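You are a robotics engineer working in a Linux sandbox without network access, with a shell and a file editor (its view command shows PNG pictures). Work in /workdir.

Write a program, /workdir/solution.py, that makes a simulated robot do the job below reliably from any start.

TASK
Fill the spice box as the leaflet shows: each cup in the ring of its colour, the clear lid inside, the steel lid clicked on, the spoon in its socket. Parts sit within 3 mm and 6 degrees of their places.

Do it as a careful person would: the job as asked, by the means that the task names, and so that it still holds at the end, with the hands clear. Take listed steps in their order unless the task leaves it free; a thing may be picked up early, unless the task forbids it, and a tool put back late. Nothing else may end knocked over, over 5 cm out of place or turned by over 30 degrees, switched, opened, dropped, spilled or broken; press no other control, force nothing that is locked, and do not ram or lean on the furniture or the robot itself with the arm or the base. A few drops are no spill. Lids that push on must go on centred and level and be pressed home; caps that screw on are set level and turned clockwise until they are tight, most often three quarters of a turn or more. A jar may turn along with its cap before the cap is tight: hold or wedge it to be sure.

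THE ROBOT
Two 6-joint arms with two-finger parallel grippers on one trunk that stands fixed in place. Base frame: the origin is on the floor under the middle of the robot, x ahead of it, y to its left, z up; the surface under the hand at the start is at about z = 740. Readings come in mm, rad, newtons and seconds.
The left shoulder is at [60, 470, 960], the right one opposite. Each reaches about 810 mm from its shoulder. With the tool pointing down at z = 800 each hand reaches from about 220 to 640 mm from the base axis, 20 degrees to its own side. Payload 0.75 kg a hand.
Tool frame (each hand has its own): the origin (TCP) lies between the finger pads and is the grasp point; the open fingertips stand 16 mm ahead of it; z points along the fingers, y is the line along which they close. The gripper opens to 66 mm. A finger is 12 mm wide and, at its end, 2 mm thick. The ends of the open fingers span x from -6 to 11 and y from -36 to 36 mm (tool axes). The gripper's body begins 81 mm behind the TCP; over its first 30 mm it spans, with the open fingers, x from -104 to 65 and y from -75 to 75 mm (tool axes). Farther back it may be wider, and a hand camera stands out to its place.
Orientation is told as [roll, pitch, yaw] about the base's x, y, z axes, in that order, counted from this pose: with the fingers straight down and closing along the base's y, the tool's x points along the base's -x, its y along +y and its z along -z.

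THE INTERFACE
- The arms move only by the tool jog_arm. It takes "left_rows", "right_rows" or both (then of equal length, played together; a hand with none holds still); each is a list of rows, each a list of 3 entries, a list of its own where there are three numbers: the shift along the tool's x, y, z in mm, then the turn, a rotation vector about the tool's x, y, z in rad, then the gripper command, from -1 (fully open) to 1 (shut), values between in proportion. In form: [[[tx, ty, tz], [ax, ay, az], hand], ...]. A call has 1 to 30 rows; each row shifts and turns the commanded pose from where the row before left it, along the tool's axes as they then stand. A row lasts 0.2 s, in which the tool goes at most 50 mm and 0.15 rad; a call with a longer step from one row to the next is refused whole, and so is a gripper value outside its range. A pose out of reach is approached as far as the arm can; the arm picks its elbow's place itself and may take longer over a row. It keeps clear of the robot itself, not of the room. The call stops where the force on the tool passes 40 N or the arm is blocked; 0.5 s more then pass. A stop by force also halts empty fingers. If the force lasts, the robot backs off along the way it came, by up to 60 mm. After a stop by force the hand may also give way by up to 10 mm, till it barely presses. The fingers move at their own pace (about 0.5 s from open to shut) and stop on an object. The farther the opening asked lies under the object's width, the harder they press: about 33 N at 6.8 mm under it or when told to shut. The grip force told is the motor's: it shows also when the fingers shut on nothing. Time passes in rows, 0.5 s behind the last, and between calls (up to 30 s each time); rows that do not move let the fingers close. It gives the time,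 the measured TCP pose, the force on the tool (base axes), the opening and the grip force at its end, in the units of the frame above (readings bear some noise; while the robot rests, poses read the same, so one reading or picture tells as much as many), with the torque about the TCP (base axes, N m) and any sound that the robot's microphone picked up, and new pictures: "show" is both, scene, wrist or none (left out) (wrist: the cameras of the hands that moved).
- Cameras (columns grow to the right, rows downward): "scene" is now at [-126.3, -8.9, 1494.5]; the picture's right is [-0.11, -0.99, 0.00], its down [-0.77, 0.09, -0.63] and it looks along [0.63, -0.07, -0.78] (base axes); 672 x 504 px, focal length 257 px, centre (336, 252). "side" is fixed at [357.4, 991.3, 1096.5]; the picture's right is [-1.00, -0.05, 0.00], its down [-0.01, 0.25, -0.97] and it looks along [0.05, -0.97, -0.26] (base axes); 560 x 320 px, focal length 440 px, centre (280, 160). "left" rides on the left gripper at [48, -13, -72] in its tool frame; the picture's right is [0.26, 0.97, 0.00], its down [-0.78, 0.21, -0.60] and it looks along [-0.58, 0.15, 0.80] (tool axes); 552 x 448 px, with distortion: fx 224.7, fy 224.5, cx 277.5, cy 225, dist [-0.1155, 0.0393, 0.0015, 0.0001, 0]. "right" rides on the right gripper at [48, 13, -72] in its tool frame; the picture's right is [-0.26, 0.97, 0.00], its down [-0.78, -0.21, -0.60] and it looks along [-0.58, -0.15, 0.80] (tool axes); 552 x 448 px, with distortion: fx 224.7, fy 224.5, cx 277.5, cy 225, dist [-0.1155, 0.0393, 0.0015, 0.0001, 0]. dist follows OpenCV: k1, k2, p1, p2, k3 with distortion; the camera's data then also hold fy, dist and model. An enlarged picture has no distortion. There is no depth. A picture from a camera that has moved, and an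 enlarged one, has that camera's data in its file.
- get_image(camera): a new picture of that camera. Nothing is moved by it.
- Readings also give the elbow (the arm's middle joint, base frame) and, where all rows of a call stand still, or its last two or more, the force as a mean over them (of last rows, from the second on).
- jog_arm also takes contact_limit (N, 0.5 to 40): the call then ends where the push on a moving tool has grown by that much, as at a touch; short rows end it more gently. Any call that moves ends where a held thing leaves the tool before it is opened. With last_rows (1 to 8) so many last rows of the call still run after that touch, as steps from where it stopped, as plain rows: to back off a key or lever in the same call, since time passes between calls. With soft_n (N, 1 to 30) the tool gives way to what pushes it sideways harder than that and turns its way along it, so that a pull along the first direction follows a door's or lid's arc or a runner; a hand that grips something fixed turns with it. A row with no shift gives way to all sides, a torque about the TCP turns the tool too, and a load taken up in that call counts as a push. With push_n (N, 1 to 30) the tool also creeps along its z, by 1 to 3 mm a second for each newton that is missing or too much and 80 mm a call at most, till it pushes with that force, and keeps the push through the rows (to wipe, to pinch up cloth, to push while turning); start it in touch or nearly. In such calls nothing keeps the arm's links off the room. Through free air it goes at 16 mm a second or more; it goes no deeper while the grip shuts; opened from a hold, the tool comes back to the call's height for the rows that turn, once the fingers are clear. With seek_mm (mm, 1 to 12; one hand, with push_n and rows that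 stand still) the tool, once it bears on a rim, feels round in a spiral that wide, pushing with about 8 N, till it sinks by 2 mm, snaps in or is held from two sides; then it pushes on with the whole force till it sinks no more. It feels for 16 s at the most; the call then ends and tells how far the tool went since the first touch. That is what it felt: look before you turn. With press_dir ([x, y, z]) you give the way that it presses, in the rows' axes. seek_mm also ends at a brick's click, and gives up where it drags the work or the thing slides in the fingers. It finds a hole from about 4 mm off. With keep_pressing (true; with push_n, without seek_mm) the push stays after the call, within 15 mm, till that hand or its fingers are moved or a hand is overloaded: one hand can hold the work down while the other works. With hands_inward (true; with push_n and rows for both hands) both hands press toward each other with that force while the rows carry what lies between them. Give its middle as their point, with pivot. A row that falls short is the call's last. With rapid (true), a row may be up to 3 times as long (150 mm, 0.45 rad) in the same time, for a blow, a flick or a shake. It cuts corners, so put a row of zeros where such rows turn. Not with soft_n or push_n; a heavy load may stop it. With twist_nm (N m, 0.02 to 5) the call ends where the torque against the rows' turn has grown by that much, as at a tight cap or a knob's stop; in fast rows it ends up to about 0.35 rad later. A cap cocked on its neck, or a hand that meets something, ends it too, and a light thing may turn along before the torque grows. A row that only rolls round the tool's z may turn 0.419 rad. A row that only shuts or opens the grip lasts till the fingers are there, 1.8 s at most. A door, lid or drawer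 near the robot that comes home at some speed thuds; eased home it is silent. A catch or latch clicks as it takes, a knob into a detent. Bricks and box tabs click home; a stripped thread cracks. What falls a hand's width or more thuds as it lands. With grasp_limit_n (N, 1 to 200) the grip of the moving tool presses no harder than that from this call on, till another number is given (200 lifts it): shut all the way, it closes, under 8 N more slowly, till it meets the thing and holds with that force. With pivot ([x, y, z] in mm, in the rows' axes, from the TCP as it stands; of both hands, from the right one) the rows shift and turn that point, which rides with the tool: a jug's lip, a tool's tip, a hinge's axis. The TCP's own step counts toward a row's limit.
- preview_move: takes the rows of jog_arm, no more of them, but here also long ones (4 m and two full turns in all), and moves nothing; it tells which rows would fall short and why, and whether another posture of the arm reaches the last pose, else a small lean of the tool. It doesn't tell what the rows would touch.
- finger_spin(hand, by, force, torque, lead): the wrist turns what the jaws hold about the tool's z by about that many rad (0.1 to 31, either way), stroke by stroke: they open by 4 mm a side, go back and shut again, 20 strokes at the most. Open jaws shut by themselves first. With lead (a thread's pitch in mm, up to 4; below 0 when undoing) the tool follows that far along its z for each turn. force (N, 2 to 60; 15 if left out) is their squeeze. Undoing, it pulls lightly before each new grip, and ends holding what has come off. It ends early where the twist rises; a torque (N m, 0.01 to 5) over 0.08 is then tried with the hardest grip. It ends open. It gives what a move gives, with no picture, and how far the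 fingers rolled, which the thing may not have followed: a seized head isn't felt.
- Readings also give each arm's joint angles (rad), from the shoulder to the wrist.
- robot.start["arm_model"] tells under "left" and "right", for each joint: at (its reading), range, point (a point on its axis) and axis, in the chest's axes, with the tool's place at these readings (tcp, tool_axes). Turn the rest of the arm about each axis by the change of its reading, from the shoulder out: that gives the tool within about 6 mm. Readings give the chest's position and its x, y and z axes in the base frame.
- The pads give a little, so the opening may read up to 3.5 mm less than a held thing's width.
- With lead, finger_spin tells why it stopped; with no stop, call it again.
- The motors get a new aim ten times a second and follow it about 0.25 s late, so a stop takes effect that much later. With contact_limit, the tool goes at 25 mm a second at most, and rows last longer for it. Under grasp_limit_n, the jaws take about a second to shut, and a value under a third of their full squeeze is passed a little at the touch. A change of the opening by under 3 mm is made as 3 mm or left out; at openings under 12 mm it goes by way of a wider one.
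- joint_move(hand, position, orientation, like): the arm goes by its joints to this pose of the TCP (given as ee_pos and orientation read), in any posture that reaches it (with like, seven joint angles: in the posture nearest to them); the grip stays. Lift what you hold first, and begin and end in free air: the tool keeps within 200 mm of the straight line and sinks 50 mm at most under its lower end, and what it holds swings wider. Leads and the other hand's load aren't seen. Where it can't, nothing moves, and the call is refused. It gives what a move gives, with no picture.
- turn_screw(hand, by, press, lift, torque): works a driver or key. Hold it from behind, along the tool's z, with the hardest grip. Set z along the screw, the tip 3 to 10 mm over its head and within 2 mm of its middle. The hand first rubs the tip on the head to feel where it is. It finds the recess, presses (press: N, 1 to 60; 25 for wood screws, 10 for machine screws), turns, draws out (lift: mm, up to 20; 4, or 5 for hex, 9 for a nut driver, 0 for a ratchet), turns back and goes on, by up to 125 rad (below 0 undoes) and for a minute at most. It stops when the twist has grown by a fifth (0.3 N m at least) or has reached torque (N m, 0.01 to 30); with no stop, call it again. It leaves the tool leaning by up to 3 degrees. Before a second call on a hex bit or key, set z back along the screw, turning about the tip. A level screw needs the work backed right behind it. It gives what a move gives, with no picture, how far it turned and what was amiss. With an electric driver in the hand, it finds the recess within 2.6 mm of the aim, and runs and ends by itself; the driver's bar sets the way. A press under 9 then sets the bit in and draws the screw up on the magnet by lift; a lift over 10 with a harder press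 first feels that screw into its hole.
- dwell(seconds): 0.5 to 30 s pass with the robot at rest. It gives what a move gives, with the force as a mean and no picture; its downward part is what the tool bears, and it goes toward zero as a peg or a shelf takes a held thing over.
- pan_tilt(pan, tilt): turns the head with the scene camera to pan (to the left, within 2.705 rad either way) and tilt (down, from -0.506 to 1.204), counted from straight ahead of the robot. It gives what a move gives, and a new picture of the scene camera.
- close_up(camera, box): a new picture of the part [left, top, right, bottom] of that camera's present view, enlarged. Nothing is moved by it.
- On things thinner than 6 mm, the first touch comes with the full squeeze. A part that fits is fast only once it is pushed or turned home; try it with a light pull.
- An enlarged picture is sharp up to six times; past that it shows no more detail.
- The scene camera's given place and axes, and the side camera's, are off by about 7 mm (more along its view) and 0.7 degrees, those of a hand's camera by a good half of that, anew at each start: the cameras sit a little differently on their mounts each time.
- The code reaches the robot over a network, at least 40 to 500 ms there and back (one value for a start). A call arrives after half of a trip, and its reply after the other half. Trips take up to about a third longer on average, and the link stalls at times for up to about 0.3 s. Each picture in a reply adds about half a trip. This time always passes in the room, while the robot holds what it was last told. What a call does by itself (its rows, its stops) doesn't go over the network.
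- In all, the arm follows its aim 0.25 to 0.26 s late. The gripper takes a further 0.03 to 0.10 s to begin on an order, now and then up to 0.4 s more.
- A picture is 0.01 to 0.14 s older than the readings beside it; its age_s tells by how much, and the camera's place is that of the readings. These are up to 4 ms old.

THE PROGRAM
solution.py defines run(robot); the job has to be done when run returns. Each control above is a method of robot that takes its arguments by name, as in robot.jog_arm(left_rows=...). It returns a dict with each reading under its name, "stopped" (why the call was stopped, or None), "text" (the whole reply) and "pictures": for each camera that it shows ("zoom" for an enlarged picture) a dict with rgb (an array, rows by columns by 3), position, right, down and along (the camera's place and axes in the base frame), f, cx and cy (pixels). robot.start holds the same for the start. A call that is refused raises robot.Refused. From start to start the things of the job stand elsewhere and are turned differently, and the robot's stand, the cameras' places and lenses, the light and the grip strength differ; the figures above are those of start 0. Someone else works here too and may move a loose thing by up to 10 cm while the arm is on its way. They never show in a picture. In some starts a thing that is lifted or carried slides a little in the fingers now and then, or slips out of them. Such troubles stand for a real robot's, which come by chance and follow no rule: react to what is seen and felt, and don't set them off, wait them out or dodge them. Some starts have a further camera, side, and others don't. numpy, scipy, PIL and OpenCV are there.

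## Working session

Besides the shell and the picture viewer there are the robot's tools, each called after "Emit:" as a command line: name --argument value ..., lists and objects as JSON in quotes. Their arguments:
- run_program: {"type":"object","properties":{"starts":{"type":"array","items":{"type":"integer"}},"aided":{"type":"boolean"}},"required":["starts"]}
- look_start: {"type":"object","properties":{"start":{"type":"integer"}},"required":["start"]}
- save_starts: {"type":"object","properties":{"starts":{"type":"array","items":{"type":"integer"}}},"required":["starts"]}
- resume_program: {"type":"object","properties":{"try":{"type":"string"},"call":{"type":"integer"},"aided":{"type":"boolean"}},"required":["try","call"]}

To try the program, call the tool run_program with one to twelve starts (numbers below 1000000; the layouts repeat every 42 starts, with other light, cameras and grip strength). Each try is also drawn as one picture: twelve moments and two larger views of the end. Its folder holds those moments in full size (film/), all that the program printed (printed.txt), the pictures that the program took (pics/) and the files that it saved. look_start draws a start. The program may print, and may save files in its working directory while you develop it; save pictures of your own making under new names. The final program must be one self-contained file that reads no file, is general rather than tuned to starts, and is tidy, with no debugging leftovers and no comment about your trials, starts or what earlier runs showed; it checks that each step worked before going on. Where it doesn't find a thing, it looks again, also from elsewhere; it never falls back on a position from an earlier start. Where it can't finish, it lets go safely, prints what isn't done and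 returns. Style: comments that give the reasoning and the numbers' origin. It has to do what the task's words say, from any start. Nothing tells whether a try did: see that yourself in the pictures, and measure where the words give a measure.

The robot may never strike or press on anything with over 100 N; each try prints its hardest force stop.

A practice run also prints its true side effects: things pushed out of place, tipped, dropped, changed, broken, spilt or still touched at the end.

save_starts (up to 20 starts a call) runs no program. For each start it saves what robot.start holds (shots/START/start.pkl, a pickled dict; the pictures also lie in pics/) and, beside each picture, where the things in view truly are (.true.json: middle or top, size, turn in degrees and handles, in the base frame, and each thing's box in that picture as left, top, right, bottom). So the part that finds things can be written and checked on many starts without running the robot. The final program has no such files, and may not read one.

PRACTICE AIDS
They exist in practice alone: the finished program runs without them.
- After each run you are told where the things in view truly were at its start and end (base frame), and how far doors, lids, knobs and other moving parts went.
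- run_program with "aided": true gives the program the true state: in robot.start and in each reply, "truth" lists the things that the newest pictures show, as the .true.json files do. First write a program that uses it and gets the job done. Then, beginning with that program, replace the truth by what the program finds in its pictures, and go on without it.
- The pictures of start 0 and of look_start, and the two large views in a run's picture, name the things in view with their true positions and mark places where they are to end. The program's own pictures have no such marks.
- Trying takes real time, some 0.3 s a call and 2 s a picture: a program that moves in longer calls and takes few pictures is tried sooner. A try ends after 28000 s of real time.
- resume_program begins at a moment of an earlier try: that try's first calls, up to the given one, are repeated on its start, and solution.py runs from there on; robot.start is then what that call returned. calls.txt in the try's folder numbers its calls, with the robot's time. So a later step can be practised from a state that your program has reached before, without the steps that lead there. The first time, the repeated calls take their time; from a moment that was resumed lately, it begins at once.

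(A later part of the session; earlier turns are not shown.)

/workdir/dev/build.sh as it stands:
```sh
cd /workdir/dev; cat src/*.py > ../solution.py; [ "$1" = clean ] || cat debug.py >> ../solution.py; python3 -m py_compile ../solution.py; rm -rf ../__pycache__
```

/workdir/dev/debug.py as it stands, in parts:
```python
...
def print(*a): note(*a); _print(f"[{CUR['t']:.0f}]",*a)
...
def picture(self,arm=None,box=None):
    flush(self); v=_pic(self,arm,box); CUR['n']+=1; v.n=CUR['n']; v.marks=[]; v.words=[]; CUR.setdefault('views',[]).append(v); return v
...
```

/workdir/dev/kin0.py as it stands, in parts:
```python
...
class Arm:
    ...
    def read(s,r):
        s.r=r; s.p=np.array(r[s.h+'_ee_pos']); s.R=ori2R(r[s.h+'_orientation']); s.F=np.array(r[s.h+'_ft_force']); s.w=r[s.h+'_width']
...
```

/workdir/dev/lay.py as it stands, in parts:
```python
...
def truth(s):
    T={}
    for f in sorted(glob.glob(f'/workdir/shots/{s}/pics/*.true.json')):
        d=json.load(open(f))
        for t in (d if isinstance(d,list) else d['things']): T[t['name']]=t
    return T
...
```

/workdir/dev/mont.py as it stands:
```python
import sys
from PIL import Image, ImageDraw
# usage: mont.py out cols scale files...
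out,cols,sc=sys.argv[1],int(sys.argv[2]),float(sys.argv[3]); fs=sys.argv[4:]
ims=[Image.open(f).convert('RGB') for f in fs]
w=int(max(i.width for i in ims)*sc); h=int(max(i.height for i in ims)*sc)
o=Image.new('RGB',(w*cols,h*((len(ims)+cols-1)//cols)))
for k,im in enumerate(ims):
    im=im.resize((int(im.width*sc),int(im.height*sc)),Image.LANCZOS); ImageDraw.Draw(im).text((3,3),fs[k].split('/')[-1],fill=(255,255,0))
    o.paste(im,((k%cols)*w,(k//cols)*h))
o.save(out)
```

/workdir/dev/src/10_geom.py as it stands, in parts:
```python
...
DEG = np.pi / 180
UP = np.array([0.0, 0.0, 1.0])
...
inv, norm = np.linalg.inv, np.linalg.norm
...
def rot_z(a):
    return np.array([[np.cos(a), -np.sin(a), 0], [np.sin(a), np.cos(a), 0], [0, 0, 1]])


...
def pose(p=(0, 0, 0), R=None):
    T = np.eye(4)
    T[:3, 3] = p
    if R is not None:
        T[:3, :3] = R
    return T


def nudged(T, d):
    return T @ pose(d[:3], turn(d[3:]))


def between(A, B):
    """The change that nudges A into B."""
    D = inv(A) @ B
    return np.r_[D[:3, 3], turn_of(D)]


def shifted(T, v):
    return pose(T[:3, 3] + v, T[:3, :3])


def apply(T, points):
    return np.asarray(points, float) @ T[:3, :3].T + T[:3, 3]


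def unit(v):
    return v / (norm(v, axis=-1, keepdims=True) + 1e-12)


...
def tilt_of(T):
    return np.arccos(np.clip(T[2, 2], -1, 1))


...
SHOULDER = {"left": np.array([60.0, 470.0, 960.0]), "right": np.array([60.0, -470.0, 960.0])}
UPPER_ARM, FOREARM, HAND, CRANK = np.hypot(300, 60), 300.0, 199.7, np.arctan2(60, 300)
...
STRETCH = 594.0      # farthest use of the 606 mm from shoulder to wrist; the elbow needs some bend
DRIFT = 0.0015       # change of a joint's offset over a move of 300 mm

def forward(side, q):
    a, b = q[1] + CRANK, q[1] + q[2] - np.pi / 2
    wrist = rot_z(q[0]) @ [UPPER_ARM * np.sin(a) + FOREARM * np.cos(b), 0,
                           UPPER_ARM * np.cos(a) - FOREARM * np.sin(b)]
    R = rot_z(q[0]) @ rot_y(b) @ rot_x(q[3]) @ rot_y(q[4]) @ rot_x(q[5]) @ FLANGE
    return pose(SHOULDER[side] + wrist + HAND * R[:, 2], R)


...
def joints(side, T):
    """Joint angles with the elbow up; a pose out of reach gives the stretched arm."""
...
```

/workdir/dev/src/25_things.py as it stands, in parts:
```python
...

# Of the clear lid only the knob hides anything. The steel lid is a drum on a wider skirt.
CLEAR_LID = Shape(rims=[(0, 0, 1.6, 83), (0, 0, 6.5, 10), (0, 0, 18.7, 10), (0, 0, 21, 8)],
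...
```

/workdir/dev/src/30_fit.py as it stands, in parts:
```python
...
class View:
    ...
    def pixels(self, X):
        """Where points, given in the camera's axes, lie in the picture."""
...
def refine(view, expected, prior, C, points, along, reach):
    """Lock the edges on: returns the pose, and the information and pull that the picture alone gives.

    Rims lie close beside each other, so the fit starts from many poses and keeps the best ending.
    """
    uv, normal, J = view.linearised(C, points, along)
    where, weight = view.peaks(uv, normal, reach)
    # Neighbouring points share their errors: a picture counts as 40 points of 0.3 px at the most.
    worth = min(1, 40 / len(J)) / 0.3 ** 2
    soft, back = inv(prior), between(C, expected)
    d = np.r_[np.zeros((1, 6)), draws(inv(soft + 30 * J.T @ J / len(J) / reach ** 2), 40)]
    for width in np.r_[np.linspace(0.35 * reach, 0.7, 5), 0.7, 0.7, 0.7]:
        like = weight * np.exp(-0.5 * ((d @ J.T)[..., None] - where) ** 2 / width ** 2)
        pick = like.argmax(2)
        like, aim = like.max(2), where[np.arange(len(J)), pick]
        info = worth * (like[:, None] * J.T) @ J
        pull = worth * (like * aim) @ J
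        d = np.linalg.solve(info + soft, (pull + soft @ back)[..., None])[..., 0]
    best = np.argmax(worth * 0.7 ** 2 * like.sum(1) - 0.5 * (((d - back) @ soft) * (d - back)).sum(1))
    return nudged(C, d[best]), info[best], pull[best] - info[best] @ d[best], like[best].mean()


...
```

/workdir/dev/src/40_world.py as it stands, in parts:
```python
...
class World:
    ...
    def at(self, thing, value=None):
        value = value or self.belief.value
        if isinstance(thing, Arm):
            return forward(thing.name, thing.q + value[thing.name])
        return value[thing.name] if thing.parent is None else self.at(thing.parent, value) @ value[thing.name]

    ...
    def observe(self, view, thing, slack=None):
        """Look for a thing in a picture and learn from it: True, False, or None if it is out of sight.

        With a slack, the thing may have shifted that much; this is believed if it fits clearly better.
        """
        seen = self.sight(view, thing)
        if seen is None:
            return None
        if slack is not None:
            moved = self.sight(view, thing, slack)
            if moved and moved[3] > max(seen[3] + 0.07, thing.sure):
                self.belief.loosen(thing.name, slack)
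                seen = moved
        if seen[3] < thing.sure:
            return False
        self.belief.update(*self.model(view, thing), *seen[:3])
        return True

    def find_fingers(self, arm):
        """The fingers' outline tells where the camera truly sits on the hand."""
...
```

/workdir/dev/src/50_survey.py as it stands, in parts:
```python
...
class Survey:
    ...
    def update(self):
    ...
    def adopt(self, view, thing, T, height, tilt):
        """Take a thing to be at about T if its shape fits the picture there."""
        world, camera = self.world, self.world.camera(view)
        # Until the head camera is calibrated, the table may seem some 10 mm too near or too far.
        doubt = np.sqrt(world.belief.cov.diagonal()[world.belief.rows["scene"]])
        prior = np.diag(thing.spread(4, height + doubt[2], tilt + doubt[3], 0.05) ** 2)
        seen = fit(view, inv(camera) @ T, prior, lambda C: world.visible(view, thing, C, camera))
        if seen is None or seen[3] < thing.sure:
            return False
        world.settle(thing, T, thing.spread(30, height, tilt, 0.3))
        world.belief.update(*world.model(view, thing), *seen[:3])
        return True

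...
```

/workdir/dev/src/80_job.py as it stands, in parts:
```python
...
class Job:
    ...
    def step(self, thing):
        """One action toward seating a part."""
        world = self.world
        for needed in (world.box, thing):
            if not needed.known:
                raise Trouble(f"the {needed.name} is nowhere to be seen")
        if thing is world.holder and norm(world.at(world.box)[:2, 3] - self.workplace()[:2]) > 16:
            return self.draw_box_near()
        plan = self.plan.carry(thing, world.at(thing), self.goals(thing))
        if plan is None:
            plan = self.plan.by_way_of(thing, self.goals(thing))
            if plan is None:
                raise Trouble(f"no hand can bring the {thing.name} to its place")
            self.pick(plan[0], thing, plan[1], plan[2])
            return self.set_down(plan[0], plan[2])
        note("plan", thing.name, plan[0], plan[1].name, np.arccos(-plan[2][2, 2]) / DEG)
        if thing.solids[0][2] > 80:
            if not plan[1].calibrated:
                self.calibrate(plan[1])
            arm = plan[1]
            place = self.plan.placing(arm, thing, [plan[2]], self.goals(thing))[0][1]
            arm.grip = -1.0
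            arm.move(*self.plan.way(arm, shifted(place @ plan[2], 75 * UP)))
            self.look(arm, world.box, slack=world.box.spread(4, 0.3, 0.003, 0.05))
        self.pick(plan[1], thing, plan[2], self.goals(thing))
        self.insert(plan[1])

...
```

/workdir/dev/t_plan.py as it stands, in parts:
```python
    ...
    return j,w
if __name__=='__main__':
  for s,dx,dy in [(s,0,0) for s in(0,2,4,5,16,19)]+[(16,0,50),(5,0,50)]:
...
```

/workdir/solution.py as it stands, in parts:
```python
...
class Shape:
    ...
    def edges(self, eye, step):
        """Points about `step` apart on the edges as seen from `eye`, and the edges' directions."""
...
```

View /workdir/dev/m.png

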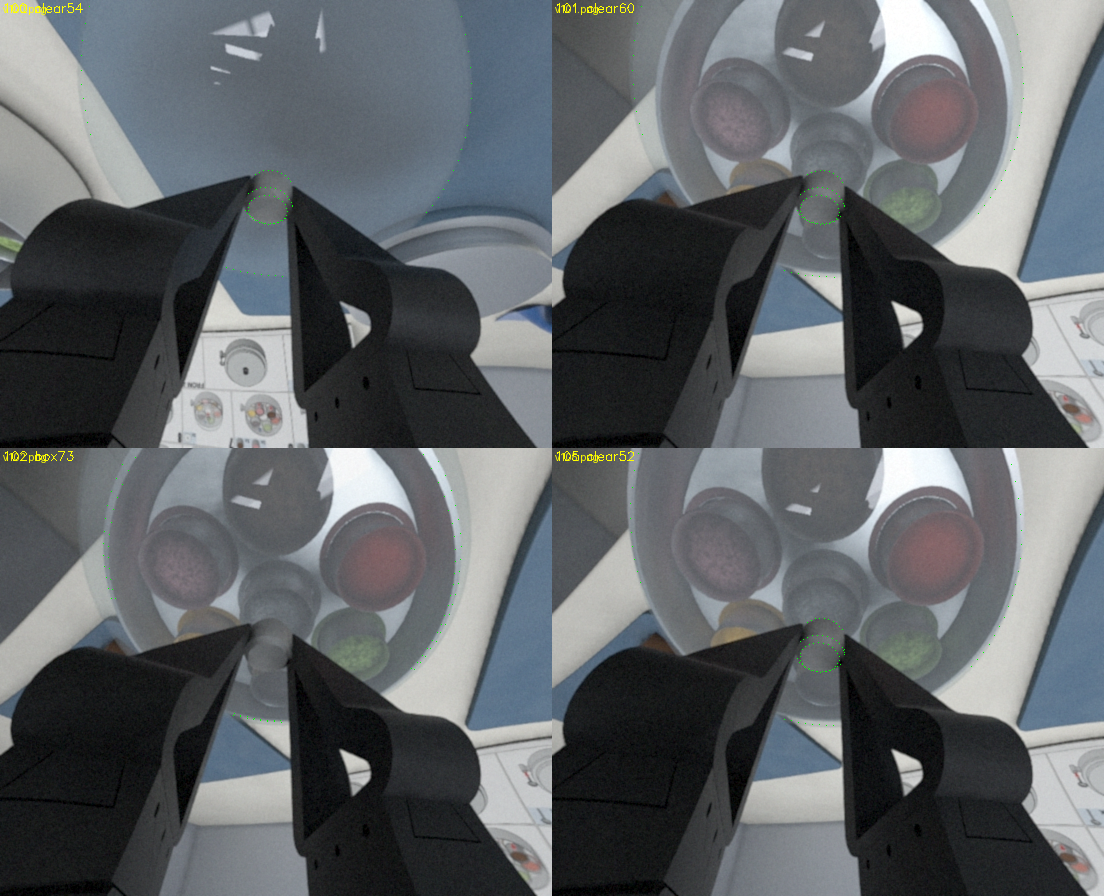

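```bash
cd /workdir/dev; ls ../runs/011_start16/pics | wc -l; grep -n "close_up\|get_image" ../runs/011_start16/calls.txt | sed -n '100,108p' | cut -c1-200; rm -f m.png; python3 -c "
from PIL import Image
a=Image.open('../runs/011_start16/v103.png').crop((40,0,520,300)).resize((1200,750),Image.LANCZOS)
b=Image.open('../runs/011_start16/v104.png').crop((40,0,520,300)).resize((1200,750),Image.LANCZOS)
o=Image.new('RGB',(1200,1500));o.paste(a,(0,0));o.paste(b,(0,750));o.save('m.png')"
```

```text
320
256:256 422.5 s get_image
258:258 426.2 s get_image
259:259 426.6 s get_image
264:264 431.1 s get_image
265:265 431.5 s get_image
269:269 435.5 s get_image
270:270 435.9 s get_image
279:279 445.1 s get_image
280:280 445.5 s get_image
```

View /workdir/dev/m.png

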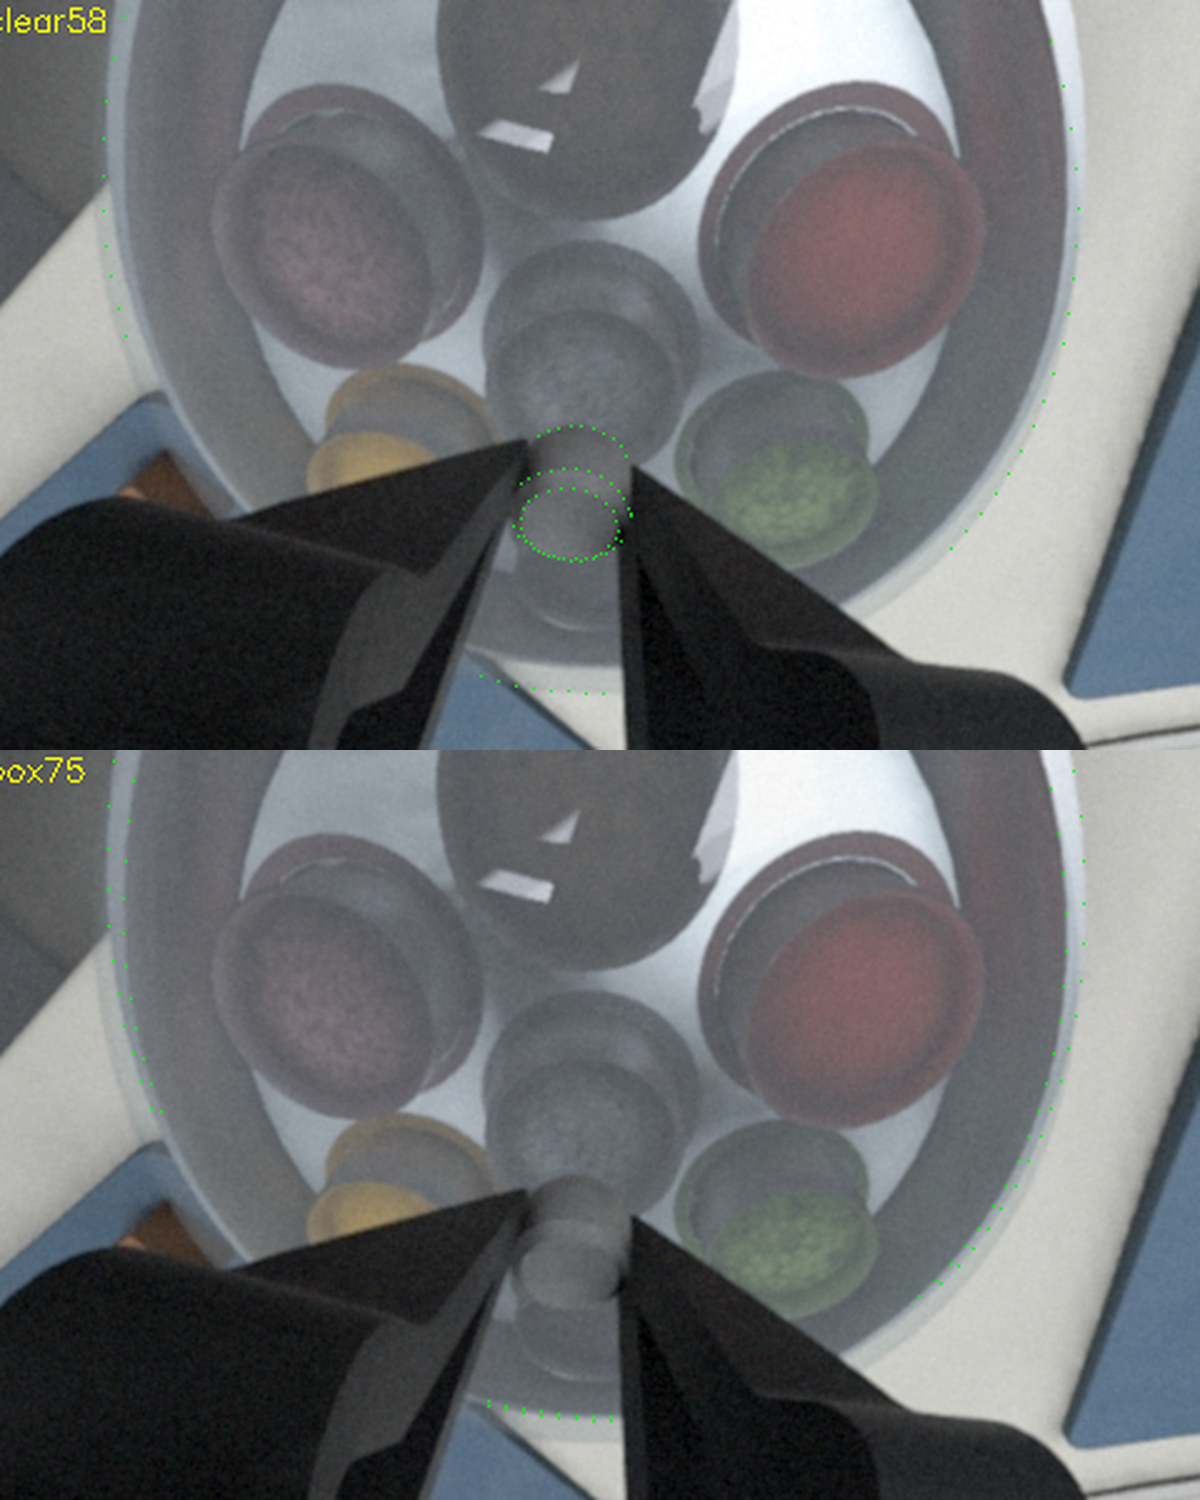

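```bash
cd /workdir/runs; for s in 010_start0 011_start2 011_start3 011_start4 011_start13 011_start8; do echo "== $s"; grep -E "STOP|SOUND|Trouble|MOVED|down|slid" $s/log.txt | cut -c1-200 | grep -v "nowhere" | head -24; done
```

```text
== 010_start0
[54] > set_down right
[68] > slide_box
[87] slid right 0.79 0.31 [ 6.  -2.   0.7] [5.4, 6.1, -2.8] None
[127] down [ 0.9 -0.3  0.6] [-0.4, -2.0, 9.0]
[148] STOP right stopped in row 4 (right hand): the held thing left the tool; the commanded pose is now the measured one
[148] Trouble: the right arm was stopped: stopped in row 4 (right hand): the held thing left the tool; the commanded pose is now the measured one.
[179] down [ 0.8 -0.  -0.2] [1.7, 2.4, 8.5]
[208] v49 r holder  True 0.32/0.69 MOVED 371 [ 4.4 -3.3 -2.2 -0.2  0.2 -0.5]
[222] down [ 1.1  1.3 -0.2] [0.9, 1.0, 5.5]
[256] down [ 1.1  0.8 -0.8] [0.0, 1.8, 7.2]
[292] down [ 0.6  1.8 -0.8] [-1.1, -0.9, 4.5]
[319] v79 r holder  True 0.39/0.68 MOVED 120 [ 3.  -4.  -2.2 -0.1  0.  -0.3]
[328] down [-0.6 -0.5  0.2] [-0.2, 1.4, 8.7]
[363] down [ 0.9  0.5 -0.2] [-0.6, -1.7, 5.5]
[388] STOP right stopped in row 5 (right hand): the held thing left the tool; the commanded pose is now the measured one
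[388] Trouble: the right arm was stopped: stopped in row 5 (right hand): the held thing left the tool; the commanded pose is now the measured one.
== 011_start2
[54] > set_down right
[68] > slide_box
[86] slid right 0.79 0.31 [-1.2 -2.5 -3.2] [4.8, 5.3, -3.2] None
[93] > slide_box
[129] slid left 5.76 0.54 [12.4  1.2  7.1] [6.8, -6.7, -1.6] None
[172] down [0.7 0.5 0.4] [-0.8, -0.4, 3.5]
[205] down [-0.7 -0.5  0.1] [-3.4, -4.8, 6.6]
[243] down [ 1.3  1.2 -0.4] [0.6, 0.5, 6.9]
[277] down [ 0.5  0.3 -0.5] [1.1, 2.1, 4.1]
[284] v66 s holder  True 0.75/0.84 MOVED 383 [-0.  -0.   1.   0.  -0.4  0.6]
[317] down [-0.2 -0.3 -0. ] [-3.0, -4.9, 8.4]
[346] v82 r holder  True 0.45/0.72 MOVED 155 [ 3.9 -4.1 -3.8 -0.1  0.2 -0.4]
[358] down [ 0.6  0.7 -0.3] [0.8, 0.2, 7.2]
[394] down [ 1.9  1.  -0.2] [-0.4, -1.5, 7.5]
[433] down [ 1.5 -0.3  0.2] [-2.0, -2.0, 3.8]
[471] down [ 0.4 -1.7  3.7] [-4.2, 6.5, 7.9]
[478] down [ 0.4 -1.3  0.9] [-6.0, 6.4, 6.3]
== 011_start3
[52] > set_down right
[65] > slide_box
[83] slid right 0.79 0.17 [ 5.4 -3.1 -2.4] [5.7, 7.1, -3.0] None
[119] down [1.4 0.1 0.9] [-0.9, 0.6, 3.4]
[151] down [-0.5 -1.3 -0.2] [-4.7, -6.5, 7.3]
[183] down [-0.4 -1.3 -0.6] [-5.3, -7.2, 7.7]
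[215] down [-0.1  0.6 -0.3] [1.4, -0.4, 5.8]
[250] down [ 0.6 -1.2 -0.3] [0.6, -1.6, 7.1]
[283] down [ 0.6  0.5 -0.5] [2.2, -1.0, 6.3]
[316] down [ 1.1  0.9 -0.8] [2.4, 0.2, 6.8]
[354] down [0.7 1.3 0.1] [-0.6, -2.8, 1.4]
[373] v100 r salt  True 0.46/0.53 MOVED 104 [-1.  -6.4  6.9  2.8  2.  -0.1]
[376] v101 r salt  True 0.28/0.72 MOVED 184 [ 4.7  7.5 -8.7 -2.1 -3.3 -0. ]
[399] down [ 0.   1.1 -0.2] [-1.3, -1.4, 4.1]
[407] v108 s holder  True 0.75/0.90 MOVED 297 [-0.6 -0.6  0.5 -0.  -0.  -0.4]
[430] v115 l clear lid  True 0.68/0.78 MOVED 113 [-3.   1.2  1.3  0.5 -0.3 -0.1]
[446] down [ 1.2 -1.   3.8] [-1.0, 0.1, 7.1]
[450] down [1.2 1.2 1.9] [-4.7, 9.8, 2.6]
[458] Trouble: no hand can bring the salt to its place.
[458] Trouble: no hand can bring the salt to its place.
[458] Trouble: no hand can bring the salt to its place.
[458] Trouble: no hand can bring the salt to its place.
[458] Trouble: no hand can bring the salt to its place.
== 011_start4
[55] > set_down right
[58] STOP right stopped in row 5 (right hand): the held thing left the tool; the commanded pose is now the measured one
[58] Trouble: the right arm was stopped: stopped in row 5 (right hand): the held thing left the tool; the commanded pose is now the measured one.
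[62] SOUND heard: thud, thud
[62] v12 s spoon block  True 0.54/0.66 MOVED 75 [ 1.5 -0.2 -1.5 -1.7 -0.3 -2.2]
[62] > slide_box
[94] slid left 5.50 0.17 [9.1 1.9 2.6] [7.6, -6.6, -2.5] None
[134] Trouble: the right hand does not see the holder where it should be.
[137] > set_down right
[187] v35 r holder HELD True 0.30/0.51 MOVED 376 [ 1.1 -1.  -1.3 -2.8 -4.2  0. ]
[196] Trouble: the right hand does not see the holder where it should be.
[199] > set_down right
[203] v38 r holder HELD True 0.46/0.60 MOVED 398 [ 1.3 -0.7 -0.1 -1.7 -3.8 -0.5]
[249] Trouble: the right hand does not see the holder where it should be.
[252] > set_down right
[304] Trouble: the right hand does not see the holder where it should be.
[306] > set_down right
[311] v56 r holder HELD True 0.42/0.58 MOVED 327 [ 0.8 -0.3 -0.2 -0.7 -3.7 -0.1]
== 011_start13
[54] > set_down right
[60] v11 r cumin HELD True 0.56/0.80 MOVED 275 [ 0.5 -0.2 -0.3 -0.8 -3.   0. ]
[69] > slide_box
[88] slid right 0.79 0.17 [11.3 -1.3  3.7] [7.7, 3.9, 2.1] None
[128] down [-1.5 -1.   0.4] [-2.8, -2.6, 10.1]
[164] down [ 0.4  0.2 -0.4] [-0.2, -2.1, 6.5]
[196] down [ 1.6  1.8 -0.2] [0.4, -0.1, 6.1]
[230] down [-0.1  0.2 -0. ] [-0.6, -1.1, 8.4]
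[268] down [ 0.4 -0.8 -0.2] [1.3, 0.2, 8.6]
[302] down [ 0.4  0.3 -0.1] [0.1, 0.1, 7.6]
[335] down [-0.2 -0.4  0.1] [0.7, -0.9, 10.5]
[370] down [-0.3  0.4  0. ] [0.4, -0.8, 11.2]
[423] down [ 0.8 -1.   1.4] [-2.4, 2.9, 5.7]
[431] Trouble: no hand can bring the salt to its place.
[431] Trouble: no hand can bring the salt to its place.
== 011_start8
[4] Trouble: the clear lid is in the way of the box and cannot be moved.
[4] Trouble: the clear lid is in the way of the box and cannot be moved.
[4] Trouble: the clear lid is in the way of the box and cannot be moved.
[4] Trouble: the clear lid is in the way of the box and cannot be moved.
[4] Trouble: the clear lid is in the way of the box and cannot be moved.
```

```bash
cd /workdir/dev; cat > batch.py <<'EOF'
import sys,pickle,numpy as np
from scipy.optimize import least_squares
src=''.join(open('src/'+f).read() for f in('10_geom.py',)); exec(src)
np.set_printoptions(precision=2,suppress=True,linewidth=200)
def load(run,side):
    REC,val,told=pickle.load(open(f'../runs/{run}/rec.pkl','rb'))
    obs=[];epoch={};sense=np.zeros(6);lastq=None;init={}
    for r in REC:
        if r[0]=='read' and r[2]==side:
            q=joints(side,r[3])
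            if lastq is not None: sense=np.clip(sense+(q-lastq)/0.002,-1,1)
            lastq=q
        if r[0]=='step' and r[2]=='slide_box': pend=True
        if r[0]=='see':
            _,t,n,arm,q,vt,name,parent,held,used,T=r
            if arm!=side or parent in('left','right'): continue
            key=(name,parent,epoch.get(name,0))
            if key in init and norm(init[key][:3,3]-T[:3,3])>9: epoch[name]=epoch.get(name,0)+1; key=(name,parent,epoch[name])
            init.setdefault(key,T)
            obs.append(dict(t=t,n=n,q=q,key=key,held=held,C=used[0],info=used[1],pull=used[2],sense=sense.copy(),T=T))
    return obs,init,val[side],val[side+' camera'],told[side]
MASS={None:0,'holder':1,'clear lid':.5,'steel lid':2}
def torques(side,q,m):
    # gravity torque about each joint for point masses
    out=np.zeros(6)
    def U(q):
        T=forward(side,q); w=T[:3,3]-HAND*T[:3,2]; e=UPPER_ARM*np.cos(q[1]+CRANK)
        return np.array([e*0.8+0.6*(w[2]-960)+0.6*(T[2,3]-110*T[2,2]-960),T[2,3]])
    G=np.array([(U(q+1e-4*np.eye(6)[j])-U(q))/1e-4 for j in range(6)])/1000*9.81
    return G
def solve(run,side,terms,verbose=False):
    obs,init,off,mount,told=load(run,side)
    keys=list(init)
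    for o in obs:
        w,v=np.linalg.eigh(o['info']); w=np.maximum(w,1e-9)
        cov=(v/w)@v.T
        o['d0']=cov@o['pull']*0
        Ci=inv(o['C']); A=np.zeros((6,6)); A[:3,:3]=A[3:,3:]=Ci[:3,:3]; p=Ci[:3,3]; A[:3,3:]=np.array([[0,-p[2],p[1]],[p[2],0,-p[0]],[-p[1],p[0],0]])@Ci[:3,:3]
        cov=cov+A@np.diag([.15,.15,.3,.0007,.0007,.0007])**2@A.T
        w,v=np.linalg.eigh(cov); o['W']=(v/np.sqrt(w)).T
        o['G']=torques(side,o['q'],0)
    q0=np.mean([o['q'] for o in obs],0)
    sig=dict(gain=.02,grav=.02,load=.01,play=.01,link=3,gsign=.01)
    def model(x,o,ex):
        dq=x[:6].copy()
        if 'gain' in ex: dq+=ex['gain']*(o['q']-q0)
        if 'grav' in ex: dq+=ex['grav']*o['G'][:,0]
        if 'load' in ex: dq+=ex['load']*o['G'][:,1]*(0 if o['held'] is None else MASS.get(o['held'],.5))/5
        if 'play' in ex: dq+=ex['play']*o['sense']
        if 'gsign' in ex: dq+=ex['gsign']*np.tanh(o['G'][:,0]/.05)
        T=forward(side,o['q']+dq)
        if 'link' in ex:
            l=ex['link']; P=pose(SHOULDER[side]); T=P@nudged(np.eye(4),np.r_[0,0,0,l[3]/300,l[4]/300,0])@inv(P)@T
            w=forward(side,o['q']+dq); e=SHOULDER[side]+rot_z(o['q'][0])@[UPPER_ARM*np.sin(o['q'][1]+CRANK),0,UPPER_ARM*np.cos(o['q'][1]+CRANK)]
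            T=shifted(T,l[0]*unit(e-SHOULDER[side])+l[1]*unit(w[:3,3]-HAND*w[:3,2]-e)+l[2]*w[:3,2])
        return T@nudged(told,x[6:12])
    def unpack(x): return {t:x[12+6*i:18+6*i] for i,t in enumerate(terms)}
    n0=12+6*len(terms)
    def res(x,det=False):
        ex=unpack(x); out=[]
        for o in obs:
            k=keys.index(o['key']); X=nudged(init[o['key']],x[n0+6*k:n0+6*k+6])
            d=between(o['C'],inv(model(x,o,ex))@X); out.append(o['W']@d)
            if det: print(o['n'],o['key'][0],o['held'],f"{(out[-1]**2).sum():.0f}",X[:3,:3]@d[:3],o['sense'])
        pri=[x[:6]/.03,(x[6:12]-between(told,mount))/[1,1,1,.004,.004,.004]]+[ex[t]/sig[t] for t in terms]+[x[n0:].reshape(-1,6)/[10,10,3,.02,.02,.1]]
        return np.concatenate([np.ravel(out)]+[np.ravel(p) for p in pri])
    x=np.r_[off,between(told,mount),np.zeros(6*len(terms)+6*len(keys))]
    r=least_squares(res,x,x_scale='jac',max_nfev=6)
    print(run,side,terms,f'n={len(obs)} chi2={2*r.cost:.0f}',*[f"{t}{v*(1 if t=='link' else 1000)}" for t,v in unpack(r.x).items()])
    if verbose: res(r.x,True)
if __name__=='__main__':
    for run in sys.argv[1].split(','):
        for terms in sys.argv[2].split(','):
            solve(run,'right',[t for t in terms.split('+') if t],len(sys.argv)>3)
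EOF
time python3 batch.py 011_start16,011_start2 ,gain,grav,load,play,link,gsign
```

```text
011_start16 right [] n=39 chi2=142
011_start16 right ['gain'] n=39 chi2=122 gain[ 2.17  6.47  4.56  1.09  1.56 -0.75]
011_start16 right ['grav'] n=39 chi2=134 grav[ 0.   -0.66  1.7   3.39  2.98  0.  ]
011_start16 right ['load'] n=39 chi2=133 load[-0.   -2.75  3.07  2.95  4.65  0.  ]
011_start16 right ['play'] n=39 chi2=133 play[-0.09  0.16  0.2  -0.37  0.04 -0.61]
011_start16 right ['link'] n=39 chi2=126 link[ 1.37  1.32 -0.86  0.4  -2.06 -0.  ]
011_start16 right ['gsign'] n=39 chi2=140 gsign[ 0.   -0.37  0.6   0.26  0.56  0.  ]
011_start2 right [] n=42 chi2=415
011_start2 right ['gain'] n=42 chi2=407 gain[-0.09  0.09  0.56 -3.23 -1.34  0.29]
011_start2 right ['grav'] n=42 chi2=411 grav[ 0.    0.12 -0.21 -7.6  -3.23  0.  ]
011_start2 right ['load'] n=42 chi2=414 load[-0.    0.91  1.71 -5.82 -4.49 -0.  ]
011_start2 right ['play'] n=42 chi2=398 play[ 0.03 -0.16 -0.05 -0.22 -0.13  0.93]
011_start2 right ['link'] n=42 chi2=402 link[ 0.79  0.21 -0.45 -0.82  2.08 -0.  ]
011_start2 right ['gsign'] n=42 chi2=407 gsign[ 0.    0.26  0.39 -1.25 -0.64 -0.  ]
real	0m36.975s
user	0m40.111s
sys	0m0.280s
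```

```bash
cd /workdir/dev; cat lay.py | head -30; python3 - <<'EOF'
import re
s=open('batch.py').read()
s=s.replace("    if verbose: res(r.x,True)","""    if verbose:
        import lay,lib
        tr=lay.truth(int(run.split('start')[1]))
        for k,key in enumerate(keys):
            X=nudged(init[key],r.x[n0+6*k:n0+6*k+6]); print(key,X[:3,3],init[key][:3,3],tilt_of(X)/DEG)
        print({k:v for k,v in tr.items()})""")
open('batch.py','w').write(s)
EOF
python3 batch.py 011_start16 , v 2>&1 | head -20 | cut -c1-1500
```

```text
import json,glob,numpy as np
def truth(s):
    T={}
    for f in sorted(glob.glob(f'/workdir/shots/{s}/pics/*.true.json')):
        d=json.load(open(f))
        for t in (d if isinstance(d,list) else d['things']): T[t['name']]=t
    return T
if __name__=='__main__':
  R=np.array([60,-470]);L=np.array([60,470])
  for s in range(20):
    T=truth(s); c=lambda n:np.array(T[n]['centre'][:2]); d=lambda p,S:int(np.linalg.norm(p-S))
    sb,lb=c('spice board'),c('lid board'); w=np.array([sb[0]-165-35+85,sb[1]+155+118])
    cups=[n for n in T if n.endswith(' cup')]
    print(s,'box',c('spice box'),T['spice box']['yaw'],'sb',sb,T['spice board']['yaw'],'lb',lb,T['lid board']['yaw'],'gap',lb[1]-sb[1]-310,'work R/L',d(w,R),d(w,L),'hold',d(c('cup holder'),R),T['cup holder']['yaw'],'cupmax',max(d(c(n),R) for n in cups),'lids',d(c('clear inner lid'),L),d(c('spice box lid'),L),T['clear inner lid']['tilt'],T['spice box lid']['tilt'],'spoon',T['spice spoon']['yaw'])
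011_start16 right [] n=39 chi2=142
('holder', None, 0) [ 635.74 -374.87  747.04] [ 639.37 -371.1   751.37] 4.648058534249713
('right board', None, 0) [ 543.57 -268.51  739.45] [ 546.12 -268.18  741.27] 0.2862763144206424
('box', None, 0) [431.73  14.7  740.64] [430.89  14.18 740.97] 0.2577902979519301
('salt', None, 0) [ 493.49 -222.45  749.68] [ 495.3  -223.71  749.77] 0.13723953814168324
('holder', 'box', 0) [432.34  14.87 745.85] [434.54  13.8  746.69] 0.1678231704084906
('fennel', None, 0) [ 483.13 -299.05  749.08] [ 486.72 -300.23  748.21] 0.20620555308811891
('mustard', None, 0) [ 414.5  -218.65  749.63] [ 418.02 -218.22  747.32] 0.4188351585317943
('chilli', None, 0) [ 659.2  -148.65  748.75] [ 661.28 -145.92  749.12] 0.45237555589670186
('turmeric', None, 0) [ 407.83 -404.41  749.41] [ 410.77 -405.16  748.64] 0.4528443471400985
('rock salt', None, 0) [ 560.16 -147.07  749.22] [ 562.11 -144.88  748.99] 0.43227913151280173
('cumin', None, 0) [ 591.34 -208.32  748.57] [ 594.39 -206.51  747.29] 0.32041684681033317
{'spice box': {'name': 'spice box', 'centre': [590.0, 18.0, 768.0], 'size': [200.0, 174.0, 56.0], 'yaw': -90.0, 'tilt': 0, 'foot_top_z': [740.0, 796.0], 'box': [217, 178, 273, 209]}, 'cup holder': {'name': 'cup holder', 'centre': [638.0, -370.0, 756.0], 'size': [166.0, 165.0, 20.0], 'yaw': 86.0, 'tilt': 5, 'foot_top_z': [736.0, 776.0], 'box': [260, 165, 301, 175]}, 'salt cup': {'name': 'salt cup', 'centre': [495.0, -219.0, 770.0], 'size': [42.0, 42.0, 43.0], 'yaw': -90.0, 'tilt': 0, 'foot_top_z': [749.0, 792.0], 'box': [295, 171, 307, 185]}, 'turmeric cup': {'name': 'turmeric cup', 'centre': [411.0, -402.0, 770.0], 'size': [42.0, 42.0, 43.0], 'yaw': 74.0, 'tilt': 0, 'foot_top_z': [749.0, 792.0], 'box': [332, 164, 343, 177]}, 'mustard seed cup': {'name': 'mustard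 seed cup', 'centre': [416.0, -216.0, 770.0], 'size': [42.0, 42.0, 43.0], 'yaw': -177.0, 'tilt': 0, 'foot_top_z': [749.0, 792.0], 'box': [318, 173, 328, 187]}, 'fennel cup': {'name': 'fennel cup', 'centre': [485.0, -296.0, 770.0], 'size': [42.0, 42.0, 43.0], 'yaw': -90.0, 'tilt': 0, 'foot_top_z': [749.0, 792.0], 'box': [305, 167, 316, 181]}, 'chilli powder cup': {'name': 'chilli powder cup', 'centre': [659.0, -143.0, 770.0], 'size': [42.0, 42.0, 43.0], 'yaw': -90.0, 'tilt': 0, 'foot_top_z': [749.0, 792.0], 'box': [244, 172, 256, 178]}, 'cumin cup': {'name': 'cumin cup', 'centre': [592.0, -204.0, 770.0], 'size': [42.0, 42.0, 43.0], 'yaw': -180.0, 'tilt': 0, 'foot_top_z': [749.0, 792.0], 'box': [269, 170, 280, 181]}, 'ro
011_start16 right [] n=39 chi2=142
('holder', None, 0) [ 635.74 -374.87  747.04] [ 639.37 -371.1   751.37] 4.648058534249713
('right board', None, 0) [ 543.57 -268.51  739.45] [ 546.12 -268.18  741.27] 0.2862763144206424
('box', None, 0) [431.73  14.7  740.64] [430.89  14.18 740.97] 0.2577902979519301
('salt', None, 0) [ 493.49 -222.45  749.68] [ 495.3  -223.71  749.77] 0.13723953814168324
('holder', 'box', 0) [432.34  14.87 745.85] [434.54  13.8  746.69] 0.1678231704084906
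('fennel', None, 0) [ 483.13 -299.05  749.08] [ 486.72 -300.23  748.21] 0.20620555308811891
```

```bash
cd /workdir/runs; sed -n '14,50p' 011_start4/log.txt | cut -c1-180; cd ../dev; rm -f m.png; python3 mont.py m.png 3 0.75 ../runs/011_start4/v02{3,4,5,6}.png ../runs/011_start4/v03{5,6}.png
```

```text
[55] > set_down right
[58] STOP right stopped in row 5 (right hand): the held thing left the tool; the commanded pose is now the measured one
[58] Trouble: the right arm was stopped: stopped in row 5 (right hand): the held thing left the tool; the commanded pose is now the measured one.
[58] > recover
[62] SOUND heard: thud, thud
[62] v12 s spoon block  True 0.54/0.66 MOVED 75 [ 1.5 -0.2 -1.5 -1.7 -0.3 -2.2]
[62] survey rock salt:?
[62] > slide_box
[62] > calibrate left
[70] v15 l steel lid  True 0.71  205 [ 3.5  4.3  1.   1.2  0.  -0.9]
[70] v15 l clear lid  True 0.69  134 [ 4.  -6.1  0.5  0.4 -0.   2.3]
[70] v15 l left board  True 0.94  98 [ 0.6  0.4 -1.   0.2  0.2  0. ]
[70] v15 l box  True 0.55  27 [-1.9 -0.5  2.5 -0.2  0.1 -0. ]
[74] v16 l box  True 0.59  259 [ 3.7  1.2 -3.1  0.3 -0.2  0.2]
[74] v16 l steel lid  True 0.68  81 [ 0.3 -0.4  0.1  0.  -0.  -0.1]
[74] v16 l clear lid  True 0.85  30 [-1.3 -0.7  1.2  0.1  0.1  0.1]
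[74] v16 l left board  True 0.90  54 [-0.4 -0.5  0.9  0.  -0.1 -0. ]
[79] v17 l steel lid  True 0.72  220 [-0.1  1.   2.2  0.2 -0.2  0.1]
[79] v17 l left board  True 0.93  78 [ 0.2  0.  -0.3 -0.  -0.1  0.1]
[79] v17 l clear lid  True 0.66  113 [-0.3 -0.  -0.1  0.1 -0.  -0.1]
[79] v17 l box  True 0.72  31 [ 1.   0.3  1.2 -0.1 -0.   0.2]
[84] v18 l box  True 0.65/0.65  312 [ 3.6  1.3 -1.4  0.2 -0.1  0. ]
[94] slid left 5.50 0.17 [9.1 1.9 2.6] [7.6, -6.6, -2.5] None
[101] survey box:[385  72 741]y8 rock salt:?
[101] plan holder 12.73 right 10.00
[111] v22 r box  True 0.67/0.67  235 [ 0.4 -2.1 -0.9 -0.2 -0.  -0.5]
[111] > pick right holder
[117] v23 r holder  True 0.73/0.73  600 [-0.4  0.5  0.8  0.3  0.1  0.1]
[119] v24 r holder  True 0.66/0.66  600 [-0.1 -0.4 -0.1  0.1  0.1  0. ]
[129] v25 r holder HELD True 0.55/0.55  416 [ 0.5 -0.1 -1.2 -0.   1.3 -0. ]
[129] > insert right
[134] v26 r holder HELD False 0.45/0.44  369 [-0.1  0.1  0.   0.3 -0.1  0.2]
[134] Trouble: the right hand does not see the holder where it should be.
[134] > recover
[137] > set_down right
[142] v27 r holder HELD True 0.53/0.53  374 [-0.1  0.  -0.1  0.2  0.   0.2]
[157] survey holder:[ 573 -278  750]y15 rock salt:?
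```

View /workdir/dev/m.png

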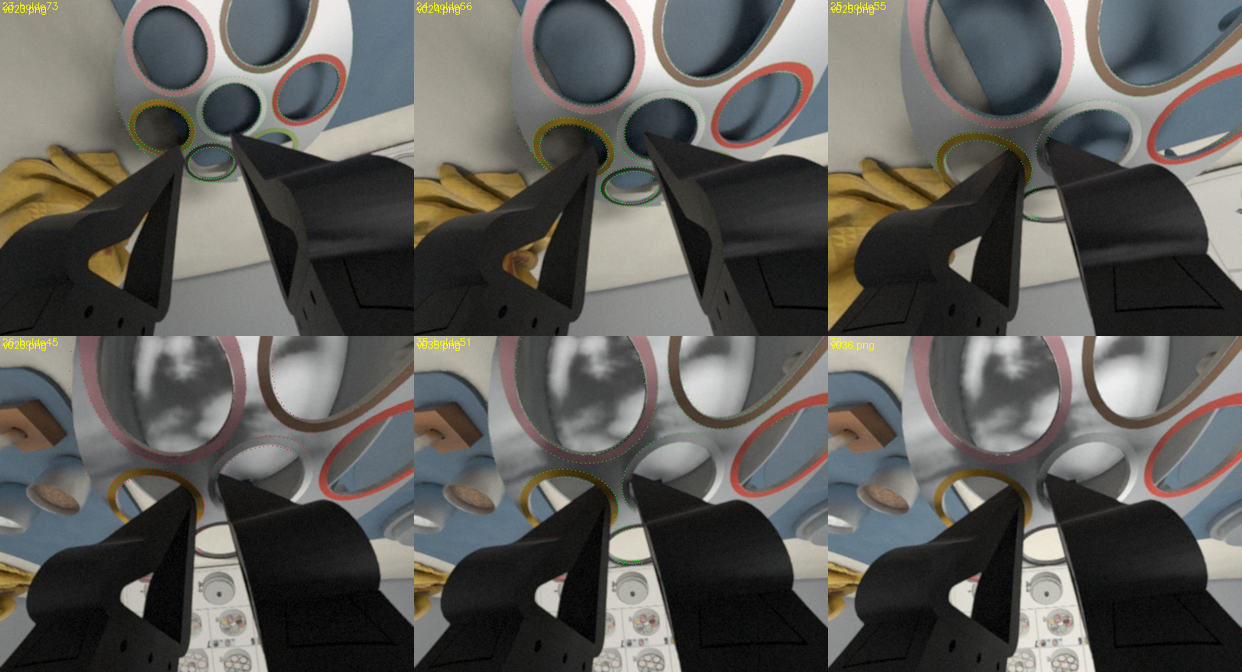

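```bash
cd /workdir/dev; cat > scn.py <<'EOF'
import sys,pickle,numpy as np,json,glob
from scipy.optimize import least_squares
exec(open('src/10_geom.py').read()); np.set_printoptions(precision=1,suppress=True,linewidth=200)
import lay
NM={'salt':'salt cup','fennel':'fennel cup','mustard':'mustard seed cup','chilli':'chilli powder cup','turmeric':'turmeric cup','rock salt':'rock salt cup','cumin':'cumin cup','steel lid':'spice box lid','clear lid':'clear inner lid'}
for run in sys.argv[1:]:
    REC,val,told=pickle.load(open(f'../runs/{run}/rec.pkl','rb')); tr=lay.truth(int(run.split('start')[1]))
    S=[r for r in REC if r[0]=='see' and r[3] is None]; t0=S[0][1]
    S=[r for r in S if r[1]<t0+1 and r[6] in NM]
    def dirs(x,r):
        X=np.array(tr[NM[r[6]]]['centre'],float); h=tr[NM[r[6]]]['size'][2]/2
        cam=nudged(r[5],x); a=apply(inv(cam),X); b=apply(r[9][0],(0,0,h)); return a,b
    def res(x):
        o=[]
        for r in S:
            a,b=dirs(x,r); o+=list((a[:2]/a[2]-b[:2]/b[2])*900)
        return np.r_[o,x[:3]/10,x[3:]/.012]
    x=least_squares(res,np.zeros(6),x_scale=[1,1,1,.001,.001,.001]).x
    print(run,x[:3],x[3:]/DEG,'ekf',between(np.eye(4),val['scene'])[:3],between(np.eye(4),val['scene'])[3:]/DEG)
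    for r,e in zip(S,res(x)[:-6].reshape(-1,2)):
        a,b=dirs(x,r); I=r[9][1]; u=unit(inv(r[9][0])[:3,3]); 
        cov=inv(I+np.diag([1e-6]*3+[1e4]*3)); d=cov@r[9][2]
        print('  ',r[6],e,'depth err',round(norm(b)-norm(a),1),'free depth',round(norm(b)-norm(a)-d[:3]@u,1),'sd',round(np.sqrt(u@cov[:3,:3]@u),1))
EOF
python3 scn.py 011_start16 011_start2
```

```text
011_start16 [1.4 1.5 0.1] [-0.4 -0.1  0.2] ekf [-3.6 -4.7 -3.7] [-0.6  0.4  0.6]
   steel lid [ 0.1 -0.4] depth err 3.2 free depth 1.4 sd 1.2
   clear lid [0.1 0.1] depth err 4.4 free depth 6.3 sd 1.1
   salt [-0.4  0.1] depth err 6.2 free depth 4.6 sd 2.2
   fennel [-0.1  0. ] depth err 8.6 free depth 16.0 sd 2.4
   mustard [ 0.3 -0.3] depth err 8.2 free depth 14.3 sd 2.1
   chilli [-0.4  0.3] depth err 6.9 free depth 7.5 sd 2.8
   turmeric [ 0.3 -0. ] depth err 8.5 free depth 9.8 sd 2.0
   rock salt [-0.   0.4] depth err 7.0 free depth 6.5 sd 2.4
   cumin [ 0.2 -0.2] depth err 7.6 free depth 12.6 sd 2.7
011_start2 [-412.6  132.3  237.3] [10.8 25.8  3.3] ekf [-6.  -2.3  1.9] [0.1 0.1 0.4]
   steel lid [-23.5 -12.5] depth err 256.0 free depth 255.1 sd 1.2
   clear lid [66.1  2.6] depth err 218.5 free depth 218.5 sd 1.2
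   salt [31.  -5.3] depth err -13.4 free depth -15.6 sd 2.8
   fennel [-6.9 -0.4] depth err -47.7 free depth -36.3 sd 3.0
   mustard [18.2  3.7] depth err 23.0 free depth 31.3 sd 2.9
   chilli [-15.8  15.5] depth err 28.0 free depth 35.1 sd 3.4
   turmeric [  7.4 -18.4] depth err -73.3 free depth -67.8 sd 2.5
   rock salt [-143.8   32.2] depth err 144.0 free depth 142.1 sd 2.6
   cumin [ 67.1 -16.6] depth err -8.0 free depth -2.9 sd 2.3
```

```bash
cd /workdir/dev; python3 - <<'EOF'
import re
def sub(f,a,b,n=1):
    s=open(f).read(); assert a in s,(f,a); open(f,'w').write(s.replace(a,b) if n==0 else s.replace(a,b,n))
sub('src/10_geom.py','DRIFT = 0.0015 ','DRIFT = 0.0005 ')
# tolerance in mm as well as in pixels
sub('src/30_fit.py','''    # Neighbouring points share their errors: a picture counts as 40 points of 0.3 px at the most.
    worth = min(1, 40 / len(J)) / 0.3 ** 2
''','''    # An edge is on the shape within 0.7 px, or 0.35 mm from close by, where the shapes' faults show.
    close = max(0.7, 0.35 * np.median(view.focal[0] / apply(C, points)[:, 2]))
    # Neighbouring points share their errors, so a picture counts as 40 points at the most.
    worth = min(1, 40 / len(J)) / (0.43 * close) ** 2
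''')
sub('src/30_fit.py','np.r_[np.linspace(0.35 * reach, 0.7, 5), 0.7, 0.7, 0.7]','np.r_[np.linspace(max(0.35 * reach, close), close, 5), close, close, close]')
sub('src/30_fit.py','worth * 0.7 ** 2 * like.sum(1)','worth * close ** 2 * like.sum(1)')
sub('src/40_world.py','''        self.belief.update(*self.model(view, thing), *seen[:3])
        return True

    def find''','''        self.take_in(view, thing, seen)
        return True

    def take_in(self, view, thing, seen):
        """Learn from a fit, allowing for edges that lie a quarter pixel or 0.1 mm off the shape's."""
        C, info, pull, _ = seen
        eye = inv(C)[:3, 3]
        fault, size = np.hypot(0.1, 0.25 * norm(eye) / view.focal[0]), np.abs(thing.shape.edges(eye, 99)[0]).max()
        floor = np.diag([1, 1, 1, size ** -2, size ** -2, size ** -2]) * fault ** 2
        floor[:3, :3] += np.outer(eye, eye) * (2 * fault / size) ** 2      # distance is judged by size
        keep = inv(np.eye(6) + info @ floor)
        self.belief.update(*self.model(view, thing), C, keep @ info, keep @ pull)

    def find''')
sub('src/50_survey.py','world.belief.update(*world.model(view, thing), *seen[:3])','world.take_in(view, thing, seen)')
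sub('src/80_job.py','if thing is world.holder and norm(','if thing is list(self.seats)[0] and norm(')
open('debug.py','a').write('''
ONLY=['steel lid','spoon']
if ONLY:
    _do=Job.do
    def do(self):
        self.seats={t:s for t,s in self.seats.items() if t.name in ONLY}; _do(self)
    Job.do=do
_press=Job.press
def press(self,arm,home):
    def shot():
        m=self.head.pixels(apply(inv(self.head.told),self.world.at(self.world.box)[:3,3]+40*UP)); v=self.world.picture(box=np.r_[m-self.head.size/12,m+self.head.size/12]); v.words.append('press')
    shot(); _press(self,arm,home); shot()
Job.press=press
''')
EOF
sh build.sh; python3 -c "import ast;ast.parse(open('../solution.py').read())"
```

```text
(no output)
```

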